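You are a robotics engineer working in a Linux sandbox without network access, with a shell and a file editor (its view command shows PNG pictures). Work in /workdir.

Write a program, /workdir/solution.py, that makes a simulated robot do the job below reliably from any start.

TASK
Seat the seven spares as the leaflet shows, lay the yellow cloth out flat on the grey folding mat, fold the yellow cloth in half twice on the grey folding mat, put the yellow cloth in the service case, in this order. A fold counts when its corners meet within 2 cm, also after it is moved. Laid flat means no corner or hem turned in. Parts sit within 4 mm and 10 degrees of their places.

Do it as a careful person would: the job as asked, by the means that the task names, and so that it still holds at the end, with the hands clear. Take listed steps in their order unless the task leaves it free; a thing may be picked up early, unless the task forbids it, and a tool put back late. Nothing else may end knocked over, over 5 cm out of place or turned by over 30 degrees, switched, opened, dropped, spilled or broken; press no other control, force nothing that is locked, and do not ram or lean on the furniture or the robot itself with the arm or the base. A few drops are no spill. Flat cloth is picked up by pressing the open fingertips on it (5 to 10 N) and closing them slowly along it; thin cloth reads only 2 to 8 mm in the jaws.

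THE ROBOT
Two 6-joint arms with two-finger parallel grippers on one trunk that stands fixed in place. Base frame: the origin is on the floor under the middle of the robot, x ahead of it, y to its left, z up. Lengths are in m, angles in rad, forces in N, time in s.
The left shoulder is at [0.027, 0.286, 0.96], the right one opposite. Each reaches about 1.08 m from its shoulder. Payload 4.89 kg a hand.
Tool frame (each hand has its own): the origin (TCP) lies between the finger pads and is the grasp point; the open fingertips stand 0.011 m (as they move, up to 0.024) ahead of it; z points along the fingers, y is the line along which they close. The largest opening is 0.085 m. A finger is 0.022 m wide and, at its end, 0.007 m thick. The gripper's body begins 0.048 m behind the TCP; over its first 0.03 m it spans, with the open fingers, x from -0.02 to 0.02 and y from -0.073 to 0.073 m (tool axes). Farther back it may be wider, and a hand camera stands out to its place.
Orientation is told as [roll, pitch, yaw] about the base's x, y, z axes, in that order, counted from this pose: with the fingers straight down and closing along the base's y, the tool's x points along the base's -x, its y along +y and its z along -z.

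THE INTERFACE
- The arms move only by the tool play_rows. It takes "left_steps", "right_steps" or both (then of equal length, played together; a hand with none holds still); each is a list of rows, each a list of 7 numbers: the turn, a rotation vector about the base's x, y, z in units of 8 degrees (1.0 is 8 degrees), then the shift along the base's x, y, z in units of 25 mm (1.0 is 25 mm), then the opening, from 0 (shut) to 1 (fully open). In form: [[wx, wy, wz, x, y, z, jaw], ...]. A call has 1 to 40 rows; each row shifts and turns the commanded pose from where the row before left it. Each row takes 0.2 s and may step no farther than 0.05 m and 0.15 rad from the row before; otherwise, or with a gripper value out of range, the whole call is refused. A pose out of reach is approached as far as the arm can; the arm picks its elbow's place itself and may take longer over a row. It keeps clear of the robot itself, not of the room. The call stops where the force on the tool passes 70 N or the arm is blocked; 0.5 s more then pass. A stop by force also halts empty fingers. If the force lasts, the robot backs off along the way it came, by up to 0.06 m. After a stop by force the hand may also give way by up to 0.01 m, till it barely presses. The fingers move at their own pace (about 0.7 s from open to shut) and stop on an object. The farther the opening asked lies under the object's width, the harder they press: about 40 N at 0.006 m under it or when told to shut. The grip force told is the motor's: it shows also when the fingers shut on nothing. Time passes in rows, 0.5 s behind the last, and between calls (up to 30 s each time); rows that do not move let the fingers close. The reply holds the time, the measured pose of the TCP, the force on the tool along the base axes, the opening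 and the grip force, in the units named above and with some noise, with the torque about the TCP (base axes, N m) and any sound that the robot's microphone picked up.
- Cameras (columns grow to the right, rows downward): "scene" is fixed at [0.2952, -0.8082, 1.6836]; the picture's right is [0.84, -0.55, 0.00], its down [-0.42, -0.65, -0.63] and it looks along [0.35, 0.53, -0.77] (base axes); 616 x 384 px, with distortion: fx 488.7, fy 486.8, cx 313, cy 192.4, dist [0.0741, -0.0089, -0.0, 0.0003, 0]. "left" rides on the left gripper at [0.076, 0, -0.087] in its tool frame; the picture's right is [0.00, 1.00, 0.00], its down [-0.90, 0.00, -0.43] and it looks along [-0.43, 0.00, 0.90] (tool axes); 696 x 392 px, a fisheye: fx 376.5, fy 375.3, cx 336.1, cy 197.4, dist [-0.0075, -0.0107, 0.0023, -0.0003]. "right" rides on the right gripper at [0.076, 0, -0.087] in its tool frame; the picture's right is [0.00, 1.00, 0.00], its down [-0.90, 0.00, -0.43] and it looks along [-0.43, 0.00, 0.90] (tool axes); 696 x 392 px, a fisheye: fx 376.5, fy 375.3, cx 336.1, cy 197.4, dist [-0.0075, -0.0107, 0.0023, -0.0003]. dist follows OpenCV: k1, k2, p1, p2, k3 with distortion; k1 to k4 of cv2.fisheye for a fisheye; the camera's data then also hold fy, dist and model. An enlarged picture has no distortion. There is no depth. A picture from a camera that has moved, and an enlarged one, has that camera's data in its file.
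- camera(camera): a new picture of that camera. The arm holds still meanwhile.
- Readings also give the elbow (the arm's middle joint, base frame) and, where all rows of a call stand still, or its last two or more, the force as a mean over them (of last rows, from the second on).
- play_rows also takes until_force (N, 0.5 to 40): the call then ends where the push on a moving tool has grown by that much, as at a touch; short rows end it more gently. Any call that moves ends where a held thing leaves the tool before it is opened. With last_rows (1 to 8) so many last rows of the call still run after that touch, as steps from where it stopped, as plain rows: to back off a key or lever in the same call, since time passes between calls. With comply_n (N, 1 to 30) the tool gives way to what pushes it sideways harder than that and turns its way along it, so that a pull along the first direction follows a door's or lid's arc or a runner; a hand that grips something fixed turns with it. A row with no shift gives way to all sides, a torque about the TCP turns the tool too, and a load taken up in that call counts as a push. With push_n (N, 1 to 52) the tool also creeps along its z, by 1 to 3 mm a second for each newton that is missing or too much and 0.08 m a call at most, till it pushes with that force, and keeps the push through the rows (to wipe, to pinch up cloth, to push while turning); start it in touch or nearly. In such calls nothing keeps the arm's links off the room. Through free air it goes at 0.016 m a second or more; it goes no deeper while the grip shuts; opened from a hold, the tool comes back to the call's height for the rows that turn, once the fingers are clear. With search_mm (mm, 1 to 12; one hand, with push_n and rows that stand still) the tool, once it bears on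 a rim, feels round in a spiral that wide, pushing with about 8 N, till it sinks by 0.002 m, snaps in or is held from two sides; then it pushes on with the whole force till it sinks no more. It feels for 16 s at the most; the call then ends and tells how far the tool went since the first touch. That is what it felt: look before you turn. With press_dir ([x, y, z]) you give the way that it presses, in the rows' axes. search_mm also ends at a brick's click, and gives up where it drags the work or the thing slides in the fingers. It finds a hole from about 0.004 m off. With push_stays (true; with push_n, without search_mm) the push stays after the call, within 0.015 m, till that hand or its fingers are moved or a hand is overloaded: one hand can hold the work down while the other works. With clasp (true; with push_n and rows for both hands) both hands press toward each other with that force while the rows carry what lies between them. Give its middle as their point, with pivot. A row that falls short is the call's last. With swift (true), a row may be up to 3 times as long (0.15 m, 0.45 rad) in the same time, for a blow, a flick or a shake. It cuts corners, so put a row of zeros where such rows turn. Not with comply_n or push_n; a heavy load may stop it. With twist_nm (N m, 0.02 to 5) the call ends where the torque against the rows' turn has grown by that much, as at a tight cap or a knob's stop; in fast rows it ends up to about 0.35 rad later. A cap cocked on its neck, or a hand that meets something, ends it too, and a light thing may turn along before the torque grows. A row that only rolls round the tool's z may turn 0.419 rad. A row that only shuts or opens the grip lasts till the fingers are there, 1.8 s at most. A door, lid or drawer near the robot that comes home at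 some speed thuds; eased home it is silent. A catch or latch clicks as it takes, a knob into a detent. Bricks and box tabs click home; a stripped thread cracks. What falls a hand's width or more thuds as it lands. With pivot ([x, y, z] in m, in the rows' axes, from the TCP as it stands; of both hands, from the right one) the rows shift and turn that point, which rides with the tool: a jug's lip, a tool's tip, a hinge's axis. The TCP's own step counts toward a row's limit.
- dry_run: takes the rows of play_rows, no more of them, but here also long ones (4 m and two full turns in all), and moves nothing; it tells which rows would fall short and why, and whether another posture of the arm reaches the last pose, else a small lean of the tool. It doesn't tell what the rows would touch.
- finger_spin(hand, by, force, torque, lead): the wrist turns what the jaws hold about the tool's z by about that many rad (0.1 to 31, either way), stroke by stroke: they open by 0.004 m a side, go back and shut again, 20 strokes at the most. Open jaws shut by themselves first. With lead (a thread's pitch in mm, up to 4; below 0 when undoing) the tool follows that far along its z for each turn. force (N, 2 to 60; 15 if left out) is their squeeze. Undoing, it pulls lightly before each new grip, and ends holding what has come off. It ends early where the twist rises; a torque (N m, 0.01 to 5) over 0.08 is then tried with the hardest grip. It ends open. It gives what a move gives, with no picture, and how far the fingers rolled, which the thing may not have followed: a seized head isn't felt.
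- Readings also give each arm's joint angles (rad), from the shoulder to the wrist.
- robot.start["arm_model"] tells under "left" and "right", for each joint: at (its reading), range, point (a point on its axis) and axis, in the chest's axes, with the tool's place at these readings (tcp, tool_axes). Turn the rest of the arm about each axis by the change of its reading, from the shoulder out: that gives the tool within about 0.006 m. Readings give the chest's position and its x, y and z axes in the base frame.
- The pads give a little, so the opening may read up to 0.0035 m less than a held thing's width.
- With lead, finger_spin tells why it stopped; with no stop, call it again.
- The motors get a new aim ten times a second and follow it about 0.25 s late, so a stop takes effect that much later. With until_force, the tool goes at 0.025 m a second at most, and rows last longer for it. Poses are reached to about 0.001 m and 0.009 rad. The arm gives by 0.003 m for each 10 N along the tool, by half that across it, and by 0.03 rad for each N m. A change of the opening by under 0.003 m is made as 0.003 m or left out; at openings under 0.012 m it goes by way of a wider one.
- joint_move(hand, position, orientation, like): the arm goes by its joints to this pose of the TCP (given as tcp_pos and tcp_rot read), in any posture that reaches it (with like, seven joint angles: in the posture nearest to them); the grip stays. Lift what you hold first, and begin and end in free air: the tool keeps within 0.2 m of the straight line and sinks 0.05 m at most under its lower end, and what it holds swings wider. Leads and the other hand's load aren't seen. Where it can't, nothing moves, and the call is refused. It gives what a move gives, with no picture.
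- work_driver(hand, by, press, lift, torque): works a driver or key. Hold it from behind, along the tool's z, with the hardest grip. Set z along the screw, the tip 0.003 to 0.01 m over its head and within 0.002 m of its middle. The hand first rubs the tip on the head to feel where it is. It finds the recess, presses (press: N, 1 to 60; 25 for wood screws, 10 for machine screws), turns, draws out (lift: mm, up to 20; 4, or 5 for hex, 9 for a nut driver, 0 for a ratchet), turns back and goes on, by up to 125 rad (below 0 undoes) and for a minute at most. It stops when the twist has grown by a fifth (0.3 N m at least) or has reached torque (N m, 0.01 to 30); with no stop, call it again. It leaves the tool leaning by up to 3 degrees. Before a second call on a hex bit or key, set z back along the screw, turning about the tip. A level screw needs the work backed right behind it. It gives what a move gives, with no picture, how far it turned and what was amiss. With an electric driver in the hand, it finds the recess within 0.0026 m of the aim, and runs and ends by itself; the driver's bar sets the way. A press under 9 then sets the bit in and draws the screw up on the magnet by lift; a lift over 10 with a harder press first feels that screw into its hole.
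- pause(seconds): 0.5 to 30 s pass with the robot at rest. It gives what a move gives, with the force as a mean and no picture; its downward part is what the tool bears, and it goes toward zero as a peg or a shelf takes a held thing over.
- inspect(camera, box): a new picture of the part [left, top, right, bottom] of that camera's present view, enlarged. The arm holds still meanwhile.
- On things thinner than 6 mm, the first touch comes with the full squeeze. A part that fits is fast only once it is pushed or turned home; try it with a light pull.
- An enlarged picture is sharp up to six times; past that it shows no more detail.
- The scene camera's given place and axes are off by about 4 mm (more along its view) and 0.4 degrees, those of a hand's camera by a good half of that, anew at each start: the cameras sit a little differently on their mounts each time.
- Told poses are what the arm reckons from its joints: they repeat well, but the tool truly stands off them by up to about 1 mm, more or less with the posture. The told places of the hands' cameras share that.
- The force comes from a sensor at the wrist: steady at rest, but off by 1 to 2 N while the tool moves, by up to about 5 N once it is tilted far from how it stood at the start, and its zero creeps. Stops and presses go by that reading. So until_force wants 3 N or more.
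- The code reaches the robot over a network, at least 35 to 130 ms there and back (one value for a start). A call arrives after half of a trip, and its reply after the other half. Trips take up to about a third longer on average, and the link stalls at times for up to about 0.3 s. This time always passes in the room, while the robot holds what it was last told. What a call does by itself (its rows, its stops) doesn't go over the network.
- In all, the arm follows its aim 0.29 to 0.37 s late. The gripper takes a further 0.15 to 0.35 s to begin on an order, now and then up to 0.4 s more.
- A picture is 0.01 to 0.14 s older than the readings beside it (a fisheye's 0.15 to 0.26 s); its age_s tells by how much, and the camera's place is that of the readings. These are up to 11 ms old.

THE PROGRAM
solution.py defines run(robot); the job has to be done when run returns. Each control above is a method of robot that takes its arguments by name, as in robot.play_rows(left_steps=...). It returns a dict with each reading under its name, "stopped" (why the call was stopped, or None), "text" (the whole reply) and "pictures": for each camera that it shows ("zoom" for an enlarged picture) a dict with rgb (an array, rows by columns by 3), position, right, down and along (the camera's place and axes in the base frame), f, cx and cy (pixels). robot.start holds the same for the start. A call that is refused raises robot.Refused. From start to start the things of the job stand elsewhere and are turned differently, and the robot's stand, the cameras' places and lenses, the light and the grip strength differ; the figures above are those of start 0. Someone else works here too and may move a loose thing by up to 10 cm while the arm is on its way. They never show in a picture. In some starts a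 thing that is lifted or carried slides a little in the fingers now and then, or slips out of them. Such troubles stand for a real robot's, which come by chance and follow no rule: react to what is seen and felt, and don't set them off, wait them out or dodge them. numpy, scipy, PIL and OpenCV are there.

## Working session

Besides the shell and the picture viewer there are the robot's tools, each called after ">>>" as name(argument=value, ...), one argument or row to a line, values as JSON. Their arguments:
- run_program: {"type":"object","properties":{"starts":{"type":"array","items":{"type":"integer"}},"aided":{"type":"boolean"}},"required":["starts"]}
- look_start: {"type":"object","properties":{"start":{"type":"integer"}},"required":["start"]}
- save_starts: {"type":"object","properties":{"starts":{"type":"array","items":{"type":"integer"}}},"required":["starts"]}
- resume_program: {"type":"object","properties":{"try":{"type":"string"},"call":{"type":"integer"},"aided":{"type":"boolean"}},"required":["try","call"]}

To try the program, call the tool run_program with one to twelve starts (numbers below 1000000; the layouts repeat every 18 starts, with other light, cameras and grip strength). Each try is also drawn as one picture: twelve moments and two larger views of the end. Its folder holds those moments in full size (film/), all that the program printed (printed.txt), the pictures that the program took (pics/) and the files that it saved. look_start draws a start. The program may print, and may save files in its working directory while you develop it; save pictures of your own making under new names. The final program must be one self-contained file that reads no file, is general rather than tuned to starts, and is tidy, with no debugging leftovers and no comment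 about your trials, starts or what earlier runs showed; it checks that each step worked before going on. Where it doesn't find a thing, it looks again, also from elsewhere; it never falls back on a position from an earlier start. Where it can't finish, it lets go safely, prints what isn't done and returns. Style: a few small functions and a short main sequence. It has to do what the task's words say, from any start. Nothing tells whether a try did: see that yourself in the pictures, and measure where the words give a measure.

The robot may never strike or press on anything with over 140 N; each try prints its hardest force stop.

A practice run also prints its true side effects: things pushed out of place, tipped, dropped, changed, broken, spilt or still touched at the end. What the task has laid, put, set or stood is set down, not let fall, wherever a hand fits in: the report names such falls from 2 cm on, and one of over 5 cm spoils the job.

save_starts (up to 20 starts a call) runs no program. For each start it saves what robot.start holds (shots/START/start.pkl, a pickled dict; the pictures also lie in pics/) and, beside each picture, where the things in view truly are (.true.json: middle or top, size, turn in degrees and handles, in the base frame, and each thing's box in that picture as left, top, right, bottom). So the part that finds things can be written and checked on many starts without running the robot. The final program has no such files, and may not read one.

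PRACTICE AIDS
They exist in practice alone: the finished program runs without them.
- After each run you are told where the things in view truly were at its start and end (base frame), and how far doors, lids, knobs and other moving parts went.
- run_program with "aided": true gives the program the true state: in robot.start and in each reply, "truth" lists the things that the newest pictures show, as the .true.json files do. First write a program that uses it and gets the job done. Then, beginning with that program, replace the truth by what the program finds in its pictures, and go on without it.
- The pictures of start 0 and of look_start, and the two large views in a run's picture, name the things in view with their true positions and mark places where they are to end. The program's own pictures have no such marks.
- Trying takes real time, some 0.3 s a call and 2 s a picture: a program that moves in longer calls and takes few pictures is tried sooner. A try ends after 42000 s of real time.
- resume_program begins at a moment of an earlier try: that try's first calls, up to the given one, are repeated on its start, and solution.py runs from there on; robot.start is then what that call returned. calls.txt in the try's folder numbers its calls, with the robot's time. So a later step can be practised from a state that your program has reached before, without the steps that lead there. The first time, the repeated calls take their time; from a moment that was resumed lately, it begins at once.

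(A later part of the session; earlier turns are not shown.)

```bash
cd /workdir; cat src/f_fold.py; cat src/x_u.py; cat src/m_u2.py
```

```text
# ---------------------------------------------------------------- folding and stowing the cloth

def lay_down(arms, grips, inside, z, slant):
    """Open the slanted hands with the lower fingers at rest, then draw them out from under the cloth's edge."""
    arms.move(fingers(grips, inside, z, 0.04, slant, n=4), each(grips, 5), fingers(grips, -0.014, z, 0.04, slant, n=5),
              each(grips, 3), each(grips, 3, by=[0, 0, 0.04]))


def fold_once(arms, scene, cloth):
    """Lift the flat cloth by its middle line, so that its halves hang together, and drape it down toward the robot."""
    near_right, far_right, far_left, near_left = corners_of(cloth)
    line, yaws = ((near_left + far_left) / 2, (near_right + far_right) / 2), far_yaws(scene)
    turn, span = heading(line[0] - line[1]) - 90, 2 * P.span * norm(line[0] - line[1])
    if not gather(arms, {hand: (hem_at(*line, 0.5 - P.span * side), yaws[hand] + turn) for hand, side in SIDE.items()}):
        return
    x, y = scene.mat[:2] + np.clip([0.48 - scene.mat[0], 0.3 * (0.11 - scene.mat[1])], [-0.148, -0.02], [-0.04, 0.02])
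    crease = {hand: (Tip(np.array([x, y + side * span / 2]), along(180)), yaws[hand]) for hand, side in SIDE.items()}
    run_up = min(0.28, scene.mat[0] + 0.15 - x)
    arms.move(each(HANDS, 7, by=[0, 0, 0.13]), fingers(crease, run_up, 0.15), step=0.02)
    if has_cloth(arms, *HANDS):
        if SNAP: sideview(arms, np.r_[x + run_up, y, 0.82], 'hang', 0.15)  #D
        arms.move(fingers(crease, run_up - 0.02, 0.135), fingers(crease, 0.6 * run_up, 0.105), step=P.step)
        if SNAP and P.step < 0.02: sideview(arms, np.r_[x + 0.6 * run_up, y, 0.80], 'touch', 0.15)  #D
        arms.move(fingers(crease, 0.1, 0.072), fingers(crease, 0.055, 0.04, 0, 32), fingers(crease, 0.023, 0.014, 0, 45), step=0.015)
        arms.say('draped', *HANDS)  #D
        lay_down(arms, crease, 0.023, 0.014, 45)


def fold_over(arms, scene, cloth):  #D
    grips = near_hem(cloth, scene)  #D
    if not grips or not pinch(arms, grips): return  #D
    near_right, far_right, far_left, near_left = corners_of(cloth)  #D
    out = unit(far_right + far_left - near_right - near_left)  #D
    goal = {hand: (Tip(meet((tip.at, out), (far_right, unit(far_left - far_right))), out), yaw) for hand, (tip, yaw) in grips.items()}  #D
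    arms.move(fingers(goal, 0.23, 0.05), fingers(goal, 0.17, 0.1), fingers(goal, 0.11, 0.1), fingers(goal, 0.07, 0.08), fingers(goal, BITE, 0.05), step=0.015)  #D
    if SNAP: sideview(arms, np.r_[(far_left + far_right) / 2 - 0.07 * out, 0.77], 'over', 0.15)  #D
    arms.move(each(HANDS, w=OPEN), each(HANDS, 3), each(HANDS, 3, by=[0.02, 0, 0.02]))  #D


def take_left_end(arms, cloth):
    """The right hand lifts the doubled cloth's crease, so that the left can slide a finger under both hems; gives its grip or None."""
    near_right, _, far_left, near_left = corners_of(cloth)
    middle, end = hem_at(far_left, near_left, 0.55), hem_at(far_left, near_left, 0.2)
    yaw = heading(end.out) - 90
    entry, hems = {'left': (middle, yaw)}, {'left': (end, yaw)}
    crease = {'right': (hem_at(near_left, near_right, 0.22), yaw + 90)}
    if not (hover(arms, fingers(entry, -0.06, 0.05, 0.055, 45)) and pinch(arms, crease, 0.025, 0.0024)):
        return None
    arms.move(fingers(crease, 0.032, 0.048, 0, 40), step=0.01)
    arms.say('lifted', 'right')  #D
    if not has_cloth(arms, 'right'):
        return None
    arms.move(fingers(entry, -0.02, 0.03, 0.055, 45), fingers(entry, -0.015, 0.001, 0.055, 45), step=0.015)
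    arms.move(fingers(entry, 0.018, 0.001, 0.055, 45), fingers(hems, 0.018, 0.002, 0.055, 45), step=0.006)
    if SNAP: snap(arms, 'left', np.r_[end.at - 0.01 * end.out, 0.76], 0.06, 'under')  #D
    arms.move(fingers(crease, 0.021, 0.004, 0, 40), step=0.01)
    arms.move(fingers(crease, 0.019, 0.003, 0.03, 40, n=4), each(crease, 3), fingers(crease, -0.011, 0.013, 0.03, 40, n=4),
              each(crease, 3, by=[0, 0, 0.08]))
    arms.move(fingers(hems, 0.018, 0.0065, 0.014, 45, n=6), each(hems, w=0))
    arms.say('shut', 'left')  #D
    return hems if has_cloth(arms, 'left') else None


def fold_again(arms, scene, cloth):
    """Turn the doubled cloth's left half over onto its right half, like a page."""
    hems = take_left_end(arms, cloth)
    cloth = hems and see_cloth(arms, scene, cloth.outline.mean(0) - [0, 0.04], 'right', 0.2)
    if cloth:
        near_right, far_right, far_left, near_left = corners_of(cloth)
        out = unit(near_right + far_right - near_left - far_left)
        target = meet((hems['left'][0].at, out), (near_right, unit(far_right - near_right)))
        goal = {'left': (Tip(target, out), heading(out) + 90)}
        log('   target', target, heading(out))  #D
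        stand_by(arms, 'right', scene)
        arms.move(fingers(hems, 0.044, 0.06, 0, 30), fingers(hems, 0.091, 0.1), fingers(goal, 0.127, 0.11, 0, 20), step=0.015)
        arms.move(fingers(goal, 0.067, 0.08, 0, 30), fingers(goal, 0.022, 0.025, 0, 30), step=0.015)
        arms.say('over', 'left')  #D
        if SNAP: snap(arms, 'left', arms.pos('left') - [0, 0, 0.03], 0.08, 'over')  #D
        arms.move(each(goal, w=0.05), each(goal, 3), fingers(goal, -0.01, 0.035, 0.05, 30, n=3), fingers(goal, -0.01, 0.08, 0.05, n=5))
ROUNDS = 1; SNAP = 1; FORCE = 1; P = SimpleNamespace(bite=0.045, thick=0.0078, span=0.32, step=0.015, classic=0)  #D


def left_behind(arms, tip):
    """Whether a layer still lies on the mat where the right hand has lifted the cloth's edge."""
    pic, pose = arms.look('right', np.r_[tip.at, CLOTH_TOP], 0.06), np.r_[tip.at, heading(tip.out)]
    places = placed(np.dstack(np.mgrid[-0.022:-0.004:0.001, -0.01:0.03:0.001]), pose)
    share = (paint(sample(pic, places, CLOTH_TOP), 'yellow') > 0.5).mean()
    cv2.imwrite('sv_%03d_behind.jpg' % arms.n, pic['rgb'][::-1, ::-1, ::-1]); log('   behind %.2f' % share); truth_gaps(arms)  #D
    return share > 0.2


def stow(arms, scene, cloth):
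    """Pinch all layers near the free corners, draw the folded cloth over the case's wall and lay it in the large compartment."""
    stand_by(arms, 'left', scene)
    scene.case = find_case(arms, scene.filled, scene.case)
    tip = hem_at(*corners_of(cloth)[:2], 0.7)
    hems = {'right': (tip, heading(tip.out) + 90)}
    goal = {'right': (Tip(placed([-0.034, -0.05], scene.case), along(scene.case[2] - 90)), scene.case[2])}
    if clearance(tip.at - 0.02 * tip.out, hems['right'][1], 0.05, MAT_TOP, scene) < 0.005 or not pinch(arms, hems, P.bite, P.thick):
        return
    arms.move(fingers(hems, 0.06, 0.06), step=0.01)
    if left_behind(arms, tip):
        goal = {'right': (tip._replace(at=tip.at - 0.025 * tip.out), hems['right'][1])}
    else:
        arms.move(fingers(goal, 0.06, 0.06), step=0.015)
    arms.move(fingers(goal, 0.008, 0.035), step=0.01)
    arms.move(fingers(goal, 0, 0.011), step=0.005, until_force=5)
    arms.say('stowed', 'right')  #D
    arms.move(fingers(goal, -0.022, 0.013, 0.026, n=4), each(goal, 4), each(goal, 4, by=[0, 0, 0.07]))


def has_shape(cloth, across, deep):
    """Whether the cloth covers just the rectangle that it should: layers that are out of line stand out of it."""
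    misses = sides_of(corners_of(cloth)) - [deep, across, deep, across]
    log('   SHAPE', (misses * 1000).round(1), 'fill %.3f' % (cloth.area * CLOTH ** 2 / (across * deep)))  #D
    return -0.012 < misses.min() and misses.max() < 0.012 and cloth.area * CLOTH ** 2 > 0.92 * across * deep


def folds_seen(cloth, scene):
    """How often the cloth lies neatly folded: 0, 1 or 2 times on the mat, 3 for twice in the case; None if in no such way."""
    if cloth.area < 0.4 and abs(local(cloth.outline, scene.case) + [0.059, 0]).max() < 0.095:
        return 3 if has_shape(cloth, 0.14, 0.14) else None
    if not in_place(cloth, scene):
        return None
    if cloth.area < 0.4:
        return 2 if has_shape(cloth, 0.14, 0.14) else None
    if cloth.area < 0.7:
        return 1 if has_shape(cloth, 0.277, 0.139) else None
    return 0 if lies_flat(cloth) else None


def pack_cloth(arms, scene):
    """Flatten, fold twice and stow the cloth. A step that changed nothing is repeated; after one that spoilt it, all begins anew."""
    at = placed([0, 0.28], scene.mat)
    for _ in range(ROUNDS):
        cloth, stage = flatten(arms, scene, at), 0
        log('FLAT', arms.n, round(arms.reading['clock'])); truth_gaps(arms)  #D
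        for _ in range(7):
            (fold_over if P.classic else fold_once, fold_again, stow)[stage](arms, scene, cloth)
            release(arms)
            cloth = find_cloth(arms, scene, placed(*[([-0.07, 0], scene.mat), ([-0.07, -0.07], scene.mat), ([-0.059, 0], scene.case)][stage]))
            seen, at = folds_seen(cloth, scene), cloth.outline.mean(0)
            log(('FOLD1', 'FOLD2', 'STOW')[stage], seen, arms.n, round(arms.reading['clock'])); flaws(cloth); truth_gaps(arms)  #D
            if SNAP: sideview(arms, np.r_[at, 0.75], 'f%d' % stage, 0.15 if stage == 0 else 0.1)  #D
            if seen is None and cloth.area < (0.62, 0.34, 0)[stage] and FORCE: seen = stage + 1  #D
            if seen not in (stage, stage + 1):
                break
            if seen == 3:
                return
            stage = seen
    raise Unfinished('the cloth could not be folded and stowed')


def truth_gaps(arms):  #D
    for t in arms.thing('yellow cloth'):  #D
        C = np.array(t['own_corners']); P = (0, 1), (2, 3), (1, 2), (3, 0), (0, 2), (1, 3)  #D
        log('   GAPS', [round(norm(C[i] - C[j]) * 1000) for i, j in P], '2d', [round(norm((C[i] - C[j])[:2]) * 1000) for i, j in P], 'z', ((C[:, 2] - 0.743) * 1000).round(), t['lies_open'])  #D


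def tip_goal(at, yaw, z, opening=0, pitch=0, roll=0):
    frame = axes(yaw, pitch, roll)
    rise = z + (opening / 2 + 0.007) * abs(frame[2, 1]) + 0.008 * abs(frame[2, 0])
    return dict(p=np.r_[at, MAT_TOP + rise] - frame[:, 2] * tip_ahead(opening), yaw=yaw, tilt=(pitch, roll), w=opening)


def ridge(arms, hand, at, yaw, opening=0.042, pitch=0):
    arms.move({hand: tip_goal(at, yaw, 0.014, opening, pitch), 'step': 0.015}, {hand: tip_goal(at, yaw, 0.005, opening, pitch), 'n': 3})
    arms.move(each([hand], 4), each([hand], 7, w=0.014), each([hand], w=0), push_n=7)
    if arms.reading['stopped']: arms.move(each([hand], w=0), push_n=7)
    arms.say('ridge', hand)


def pair(mid, way, span, z, pitch=15, slant=0, opening=0, back=0):
    """left hand toward way, right hand opposite; slant leans both toward way + 90"""
    shift = (back + 0) * along(way - 90)
    return dict(left=tip_goal(mid + shift + span / 2 * along(way), way - 180, z, opening, pitch, slant),
                right=tip_goal(mid + shift - span / 2 * along(way), way, z, opening, pitch, -slant))


def run(robot):
    V = variant()
    arms, scene = resumed(robot, STATE)
    cloth = report(arms, scene, scene.mat[:2] - [0.07, 0], 'START')
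    nr, fr, fl, nl = corners_of(cloth)
    C, M = (nr + nl) / 2, (fr + fl) / 2
    out = unit(M - C); way = heading(out); L, R = 'left', 'right'
    hover(arms, {L: tip_goal(M, way - 180, 0.004, 0.042)})
    top = edge_near(arms, L, Tip(M, out))
    at = top.at - 0.012 * out
    arms.move({L: tip_goal(at, way - 180, 0.016, 0.042), 'step': 0.015}, {L: tip_goal(at, way - 180, 0.005, 0.042), 'n': 3})
    arms.move(each([L], 4), each([L], 8, by=[*-V.slide * out, 0]), each([L], 2), push_n=4)
    low = edge_near(arms, L, Tip(top.at, out))
    bare = (low.at - top.at) @ out + V.slide; log('bare', bare)
    arms.move(each([L], 2), each([L], 6, by=[*(bare - V.bare) * out, 0]), each([L], 2), push_n=4)
    m = M + out * ((low.at - M) @ out - 0.011 + V.over)
    arms.move(each([L], 2, by=[0, 0, 0.01]), {L: tip_goal(m, way - 180, 0.014, 0.042, V.pitch)})
    arms.move({L: tip_goal(m, way - 180, 0.005, 0.042, V.pitch), 'n': 3}); arms.move(each([L], 4), push_n=7, push_stays=True)
    snap(arms, L, np.r_[M - 0.01 * out, 0.75], 0.05, 'on')
    arms.move(each([L], 2), each([L], 7, w=0.014), each([L], w=0), push_n=7)
    if arms.reading['stopped']: arms.move(each([L], w=0), push_n=7)
    arms.move({L: tip_goal(m, way - 180, 0.018, 0, V.pitch), 'n': 4}); arms.say('held', L)
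    snap(arms, L, np.r_[M - 0.02 * out, 0.76], 0.07, 'held')
    c = C + 0.013 * out
    hover(arms, {R: tip_goal(c, way, 0.004, 0.042, V.pitch)})
    ridge(arms, R, c, way, pitch=V.pitch)
    arms.move({R: tip_goal(c, way, 0.018, 0, V.pitch), 'n': 3}); arms.say('held', R)
    mid, span = (m + c) / 2, norm(m - c) - V.slack
    arms.move(pair(mid, way, span, 0.05), pair(mid, way, span, 0.15), step=0.015); arms.say('up', L, R)
    sideview(arms, np.r_[mid, 0.82], 'up', 0.12)
    end = scene.mat[:2] + [-0.14, -0.02]
    arms.move(*[pair(mid + k / 4 * (end + [0.27, 0] - mid), way + k / 4 * (90 - way), span, 0.15) for k in (1, 2, 3, 4)], step=0.02)
    sideview(arms, np.r_[end + [0.27, 0], 0.82], 'hang', 0.12)
    arms.move(*[pair(end, 90, span, z, slant=s, back=b) for b, z, s in ((0.25, 0.135, 0), (0.16, 0.105, 0), (0.1, 0.072, 0), (0.055, 0.04, 32), (0.02, 0.014, 45))], step=0.015)
    arms.say('draped', L, R)
    for h in HANDS: snap(arms, h, np.r_[end + [0.07, 0.03 * SIDE[h]], 0.76], 0.1, 'dr')
    arms.move({**pair(end, 90, span, 0.014, 15, 45, 0.04, 0.034), 'n': 4}, each(HANDS, 5), {**pair(end, 90, span, 0.014, 15, 45, 0.04, -0.003), 'n': 5}, each(HANDS, 3), each(HANDS, 3, by=[0, 0, 0.04]))
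    arms.move({h: dict(by=[0, s * 0.05, 0.05]) for h, s in SIDE.items()})
    cloth = report(arms, scene, end + [0.07, 0], 'FOLD2')
    sideview(arms, np.r_[cloth.outline.mean(0), 0.75], 'e', 0.1)
```

```bash
cd /workdir; cat src/d_see.py; cat src/x_v.py; cat src/x_dev.py; cat src/m_cloth.py; cat b.sh build.sh; cat queue.txt
```

```text
# ---------------------------------------------------------------- seeing the cloth

CLOTH, CLOTH_TOP = 0.273, MAT_TOP + 0.002
SIDE = {'left': 1, 'right': -1}
Tip = namedtuple('Tip', 'at out flaw index', defaults=(0, 0))
Cloth = namedtuple('Cloth', 'outline area tips pic')


def cross(a, b):
    return a[..., 0] * b[..., 1] - a[..., 1] * b[..., 0]


def fit_line(points):
    """A point on the best line, its direction from the first point to the last, and the largest miss."""
    middle = points.mean(0)
    way = np.linalg.svd(points - middle, full_matrices=False)[2][0]
    return middle, way * np.sign(way @ (points[-1] - points[0])), abs(cross(points - middle, way)).max()


def meet(a, b):
    return a[0] + a[1] * cross(b[0] - a[0], b[1]) / (cross(a[1], b[1]) + 1e-9)


def tips_of(outline):
    """The outline's sharp turns; the flaw tells how unlike a true corner each one looks."""
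    before, after = outline - np.roll(outline, 12, 0), np.roll(outline, -12, 0) - outline
    turn = np.arctan2(cross(before, after), (before * after).sum(1))
    tips = []
    for i in np.flatnonzero((turn > 0.6) & (turn == maximum_filter1d(turn, 25, mode='wrap'))):
        a, b = (fit_line(outline.take(i + way * np.arange(4, 24), 0, mode='wrap')) for way in (-1, 1))
        angle = np.degrees(np.arccos(np.clip(a[1] @ b[1], -1, 1)))
        flaw = max(0, (angle - 98) / 10, (75 - angle) / 40) + norm(meet(a, b) - outline[i]) / 0.004 + max(a[2], b[2]) / 0.003
        tips.append(Tip(outline[i], -unit(a[1] + b[1]), min(flaw, 9), i))
    return tips


def trace(pic, mid, half, scene, px=0.0006):
    """The largest yellow patch near mid, with its outline anticlockwise in 1 mm steps; None if there is none."""
    places = grid(mid, half, px)
    mask = (paint(blur(sample(pic, places, CLOTH_TOP), 1), 'yellow') > 0.5) & ~off_limits(places, scene)
    _, patches = cv2.connectedComponents(cv2.morphologyEx(np.uint8(mask), cv2.MORPH_CLOSE, np.ones((5, 5))))
    sizes = np.bincount(patches[mask], minlength=1)
    if sizes.max() * px ** 2 < 0.005:
        return None
    border = cv2.findContours(np.uint8(patches == sizes.argmax()), cv2.RETR_EXTERNAL, cv2.CHAIN_APPROX_NONE)[0][0][:, 0]
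    points = gaussian_filter1d(places[border[:, 1], border[:, 0]], 1, axis=0, mode='wrap')
    area = cross(points, np.roll(points, -1, 0)).sum() / 2
    points = points[::int(np.sign(area))]
    way = np.r_[0, norm(np.diff(points, axis=0)).cumsum()]
    outline = np.c_[tuple(np.interp(np.arange(0, way[-1], 0.001), way, part) for part in points.T)]
    return Cloth(outline, abs(area) / CLOTH ** 2, tips_of(outline), pic)


def stand_by(arms, hand, scene):
    """Take an empty hand out of the other's way."""
    here, spot = arms.pos(hand), np.r_[np.maximum(scene.mat[:2] + [-0.15, SIDE[hand] * 0.38], [0.42, -1]), TABLE + 0.26]
    if norm(here - spot) > 0.02:
        arms.go(hand, dict(p=[*here[:2], max(here[2], TABLE + 0.2)]), dict(p=spot, yaw=0))


def see_cloth(arms, scene, at, hand='left', radius=0.24):
    """The cloth from above, the view centred on it; None if it is not near at."""
    for _ in range(3):
        arms.jaw[hand] = OPEN
        cloth = trace(arms.view(hand, np.r_[at[:2], CLOTH_TOP], radius, 0.16 + radius, back=0.33 * radius), at, radius + 0.04, scene)
        if cloth is None:
            return None
        middle = (cloth.outline.min(0) + cloth.outline.max(0)) / 2
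        pixels = project(cloth.pic, np.c_[cloth.outline, np.full(len(cloth.outline), CLOTH_TOP)])
        if pixels.min() > 8 and (pixels < np.subtract(cloth.pic['rgb'].shape[1::-1], 8)).all() and norm(middle - at[:2]) < 0.09:
            break
        at = middle
    draw(arms, cloth, middle, hand)  #D
    return cloth


def find_cloth(arms, scene, at):
    """The cloth near at or anywhere else on the table."""
    places = [at, *placed([[0, 0.28], [0, 0], [0.15, 0.3], [0, -0.3], [0, -0.6], [0, 0.55]], scene.mat)]
    for place in places:
        hand = 'left' if place[1] > scene.mat[1] - 0.2 else 'right'
        stand_by(arms, HANDS[hand == 'left'], scene)
        cloth = see_cloth(arms, scene, place, hand)
        if cloth:
            return cloth
    raise Unfinished('the cloth was not found')


def corners_of(cloth):
    """Where the cloth's four sides would meet: near right, far right, far left, near left."""
    centre, _, turn = cv2.minAreaRect(np.float32(cloth.outline))
    sides = []
    for way in wrap(turn, 90) + np.array([180, -90, 0, 90]):
        out, across = local(cloth.outline, np.r_[centre, way]).T
        on_side = np.flatnonzero((out > 0) & (abs(across) < 0.7 * abs(across).max()))
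        sides.append(fit_line(cloth.outline[on_side]))
    return np.array([meet(a, b) for a, b in zip(sides, sides[1:] + sides[:1])])


def hem_at(a, b, part):
    """A place on the side from corner a to the next corner b."""
    return Tip(a + part * (b - a), turned(unit(b - a), -90))


def seams(cloth, px=0.0006):
    """Places inside the outline where an edge that lies on top shows as a line."""
    places = grid(cloth.outline.mean(0), 0.18, px)
    inside = cv2.fillPoly(np.zeros(places.shape[:2], np.uint8), [np.int32((cloth.outline - places[0, 0])[:, ::-1] / px)], 1)
    depth = cv2.distanceTransform(inside, cv2.DIST_L2, 3) * px
    shade, core = np.log(np.nan_to_num(sample(cloth.pic, places, CLOTH_TOP)[..., :2].mean(-1)) + 10), np.float32(depth > 0.003)
    shade, lines = core * (shade - blur(core * shade, 8) / (blur(core, 8) + 1e-6)), 0
    for turn in range(0, 180, 15):
        u, v = np.moveaxis(turned(np.dstack(np.mgrid[-20:21, -20:21]), turn), -1, 0)
        bell = np.exp(-(u / 10) ** 2 - (v / 1.7) ** 2)
        step, ridge = v * bell, (v ** 2 - np.average(v ** 2, weights=bell)) * bell
        lines = np.maximum(lines, np.hypot(*[cv2.filter2D(shade, -1, kernel / abs(kernel).sum()) for kernel in (step, ridge)]))
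    return places[(depth > 0.006) & (lines > 3.5 * np.median(lines[depth > 0.006]))]


def flaws(cloth, limit=0.012):
    """The corners and stretches of hem that are turned in; each one's flaw tells how far in it reaches."""
    corners, points = corners_of(cloth), np.vstack([cloth.outline, seams(cloth)])
    outs = turned(unit(np.roll(corners, -1, 0) - corners), -90)
    depths = ((corners - points[:, None]) * outs).sum(-1)
    size = depths.min(1) * (1 + (np.arange(len(points)) < len(cloth.outline))) * (depths.min(1) < 0.06)
    found = []
    while size.max() > limit:
        k = size.argmax()
        sides = depths[k] < depths[k].min() + 0.025
        found.append(Tip(points[k] + depths[k, sides] @ outs[sides], unit(outs[sides].sum(0)), size[k] * np.sqrt(sides.sum())))
        size[norm(points - points[k]) < 0.05] = 0
    log('   flaws', [(t.at.round(3).tolist(), round(heading(t.out)), round(t.flaw * 1000)) for t in found], 'sides', sides_of(corners).round(4), 'diag', norm(corners[:2] - corners[2:]).round(3))  #D
    return found


def sides_of(corners):
    return norm(corners - np.roll(corners, -1, 0))


def edge_near(arms, hand, tip):
    """The cloth's outermost point at a tip, from close by; None if no edge is there any more."""
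    pic, pose = arms.look(hand, np.r_[tip.at, CLOTH_TOP], 0.04), np.r_[tip.at, heading(tip.out)]
    steps = np.dstack(np.mgrid[-0.03:0.02:0.0004, -0.013:0.013:0.0004])
    image = np.nan_to_num(blur(sample(pic, placed(steps, pose), CLOTH_TOP), 1))
    yellow = paint(image, 'yellow') > 0.5
    yellow &= image[..., 0] > 0.45 * np.percentile(yellow * image[..., 0], 97)
    covered = yellow.sum(1) > 3
    ends = [end for end in np.flatnonzero(covered[:-1] & ~covered[1:]) if covered[max(0, end - 9):end].sum() == 9]
    log('   edge', hand, (steps[ends, 0, 0] * 1000).round(1))  #D
    if not ends:
        return None
    last = slice(ends[0] - 9, ends[0])
    return tip._replace(at=placed([steps[ends[0], 0, 0], steps[last][yellow[last]][:, 1].mean()], pose))


def draw(arms, cloth, mid, tag):  #D
    im = np.nan_to_num(sample(cloth.pic, grid(mid, 0.21, 0.0006), CLOTH_TOP)).astype(np.uint8)[..., ::-1].copy()  #D
    cr = lambda p: tuple(int(v) for v in ((np.asarray(p)[:2] - mid[:2]) / 0.0006 + 350)[::-1])  #D
    for t in cloth.tips: cv2.circle(im, cr(t.at), 9, (255, 0, 0), 2); cv2.putText(im, '%.1f' % t.flaw, cr(t.at + 0.02 * t.out - [-0.005, 0.015]), 0, 1, (255, 255, 255), 3)  #D
    tr = (arms.thing('yellow cloth') or [None])[0]  #D
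    for c in tr['own_corners'] if tr else []: cv2.circle(im, cr(c), 7, (0, 0, 255), -1); cv2.putText(im, '%d' % round((c[2] - 0.743) * 1000), cr(np.add(c, [0.008, 0.005, 0])), 0, 0.9, (0, 0, 255), 2)  #D
    cv2.imwrite('sv_%03d_%s.jpg' % (arms.n, tag), im); pickle.dump((cloth.pic, tr, mid), open('sv_%03d_%s.pkl' % (arms.n, tag), 'wb'))  #D
    log('   cloth', arms.n, tag, 'area %.2f' % cloth.area, tr and tr['lies_open'], tr and tr['own_corners'])  #D


def variant():
    import fcntl
    with open('/workdir/queue.txt', 'r+') as f:
        fcntl.flock(f, fcntl.LOCK_EX); lines = f.read().split('\n'); f.seek(0); f.truncate(); f.write('\n'.join(lines[1:]))
    log('VARIANT', lines[0])
    return SimpleNamespace(**eval('dict(%s)' % lines[0]))


def report(arms, scene, at, tag):
    cloth = find_cloth(arms, scene, at)
    flaws(cloth); truth_gaps(arms)
    log(tag, arms.n, round(arms.reading['clock']))
    return cloth


def report_case(arms, scene):
    cloth = see_cloth(arms, scene, placed([-0.059, 0], scene.case), 'right', 0.14)
    if cloth: flaws(cloth); log('   in case', local(cloth.outline, scene.case).min(0) + [0.059, 0], local(cloth.outline, scene.case).max(0) + [0.059, 0]); truth_gaps(arms)
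    log('STOW', arms.n, round(arms.reading['clock']))
    sideview(arms, np.r_[placed([-0.059, 0], scene.case), 0.75], 'case', 0.1)


def truth_cloth(arms, hand='left'):
    r = arms.robot.camera(camera='scene'); arms.n += 1; arms.truth = r.get('truth')
    t = arms.thing('yellow cloth')[0]
    return np.array(t['own_corners']), t['lies_open']


def square(C):
    m = C.mean(0)
    return {k: C[np.argmax((C - m)[:, :2] @ v)] for k, v in dict(nl=(-1, 1), nr=(-1, -1), fl=(1, 1), fr=(1, -1)).items()}


def snap(arms, hand, at, r, tag):
    pic = arms.look(hand, at, r)
    cv2.imwrite('sv_%03d_%s.jpg' % (arms.n, tag), pic['rgb'][::-1, ::-1, ::-1])
    t = arms.thing('yellow cloth')
    if t: log('   snap', arms.n, tag, t[0]['lies_open'], t[0]['own_corners'])


def observe(arms, hand, at, yaw, dist=0.16, height=0.09, pitch=40):
    arms.go(hand, dict(p=[*(at[:2] - along(yaw) * dist), TABLE + height + 0.08], yaw=yaw, tilt=(pitch, 0), w=OPEN), dict(by=[0, 0, -0.08]))


def topview(arms, mat, tag, side=True):
    arms.move({'right': dict(p=[mat[0] - 0.15, mat[1] - 0.36, 1.0], yaw=0), 'left': dict(w=OPEN, by=[0, 0, 0.1])})
    pic = arms.view('left', np.r_[mat[:2], MAT_TOP], 0.23, 0.36, 0, back=0.06)
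    im = np.nan_to_num(sample(pic, grid(mat, 0.2, 0.0005), 0.744)).astype(np.uint8)[..., ::-1].copy()
    t = arms.thing('yellow cloth')[0]; C = np.array(t['own_corners'])
    for j, c in enumerate(C):
        q = ((c[:2] - mat[:2]) / 0.0005 + 400)[::-1].astype(int); cv2.circle(im, tuple(q), 4, (0, 0, 255), -1); cv2.putText(im, '%d' % round((c[2] - 0.743) * 1000), tuple(q + [6, -6]), 0, 0.8, (255, 0, 0), 2)
    cv2.imwrite('sv_%03d_%s.jpg' % (arms.n, tag), im)
    pickle.dump((pic, t, mat), open('sv_%03d_%s.pkl' % (arms.n, tag), 'wb'))
    log('   top', arms.n, tag, t['lies_open'], C.tolist(), 'sides', norm(C - np.roll(C, 1, 0)).round(3), 'diag', norm(C - np.roll(C, 2, 0))[:2].round(3))
    if side: sideview(arms, np.r_[C.mean(0)[:2], 0.75], tag)
    return C


def sideview(arms, p, tag, r=0.17):
    sc = arms.lens.get('scene')
    if sc is None: sc = arms.lens['scene'] = arms.robot.camera(camera='scene')['pictures']['scene']; arms.n += 1
    uv = project(sc, p); s = r / norm(p - sc['position']) * sc['f']
    b = np.clip([uv[0] - s * 1.2, uv[1] - s * 1.2, uv[0] + s * 1.2, uv[1] + s * 1.2], 0, [616, 384, 616, 384])
    r = arms.robot.inspect(camera='scene', box=[int(v) for v in b]); arms.n += 1; arms.truth = r.get('truth')
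    cv2.imwrite('sv_%03d_%s_s.jpg' % (arms.n, tag), r['pictures']['zoom']['rgb'][..., ::-1])
    log('   side', arms.n, tag, [t['own_corners'] for t in arms.thing('yellow cloth')])
MAT_TOP = TABLE + 0.002


def resumed(robot, state):
    arms = Arms(robot)
    mat, leaflet, case, mount = state
    arms.mount = {h: np.array(m) for h, m in mount.items()}
    return arms, SimpleNamespace(mat=np.array(mat), leaflet=np.array(leaflet), case=np.array(case), loose=[], filled=7)


def run(robot):
    arms = Arms(robot)
    try:
        vars(P).update(vars(variant())); CAP[0] = 480
        scene = survey(arms); scene.filled = 7
        pickle.dump((scene.mat, scene.leaflet, scene.case, arms.mount), open('scene.pkl', 'wb'))
        pack_cloth(arms, scene)
    except Unfinished as e:
        print('not done:', e); log('not done', e)
    except Exception:
        import traceback; log(traceback.format_exc()); print('BUG')
#!/bin/bash
./build.sh a_base.py b_see.py c_spares.py d_see.py e_flat.py $( [ -f src/f_fold.py ] && echo f_fold.py ) x_dev.py state.py "$@"
#!/bin/bash
# usage: build.sh files...   (dev build);  FINAL=1 build.sh files...
cd /workdir/src
if [ -n "$FINAL" ]; then cat "$@" | grep -v '#D$' > ../solution.py; else cat "$@" > ../solution.py; fi
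cd ..; python3 -c "import ast;ast.parse(open('solution.py').read())" && wc -l solution.py
```

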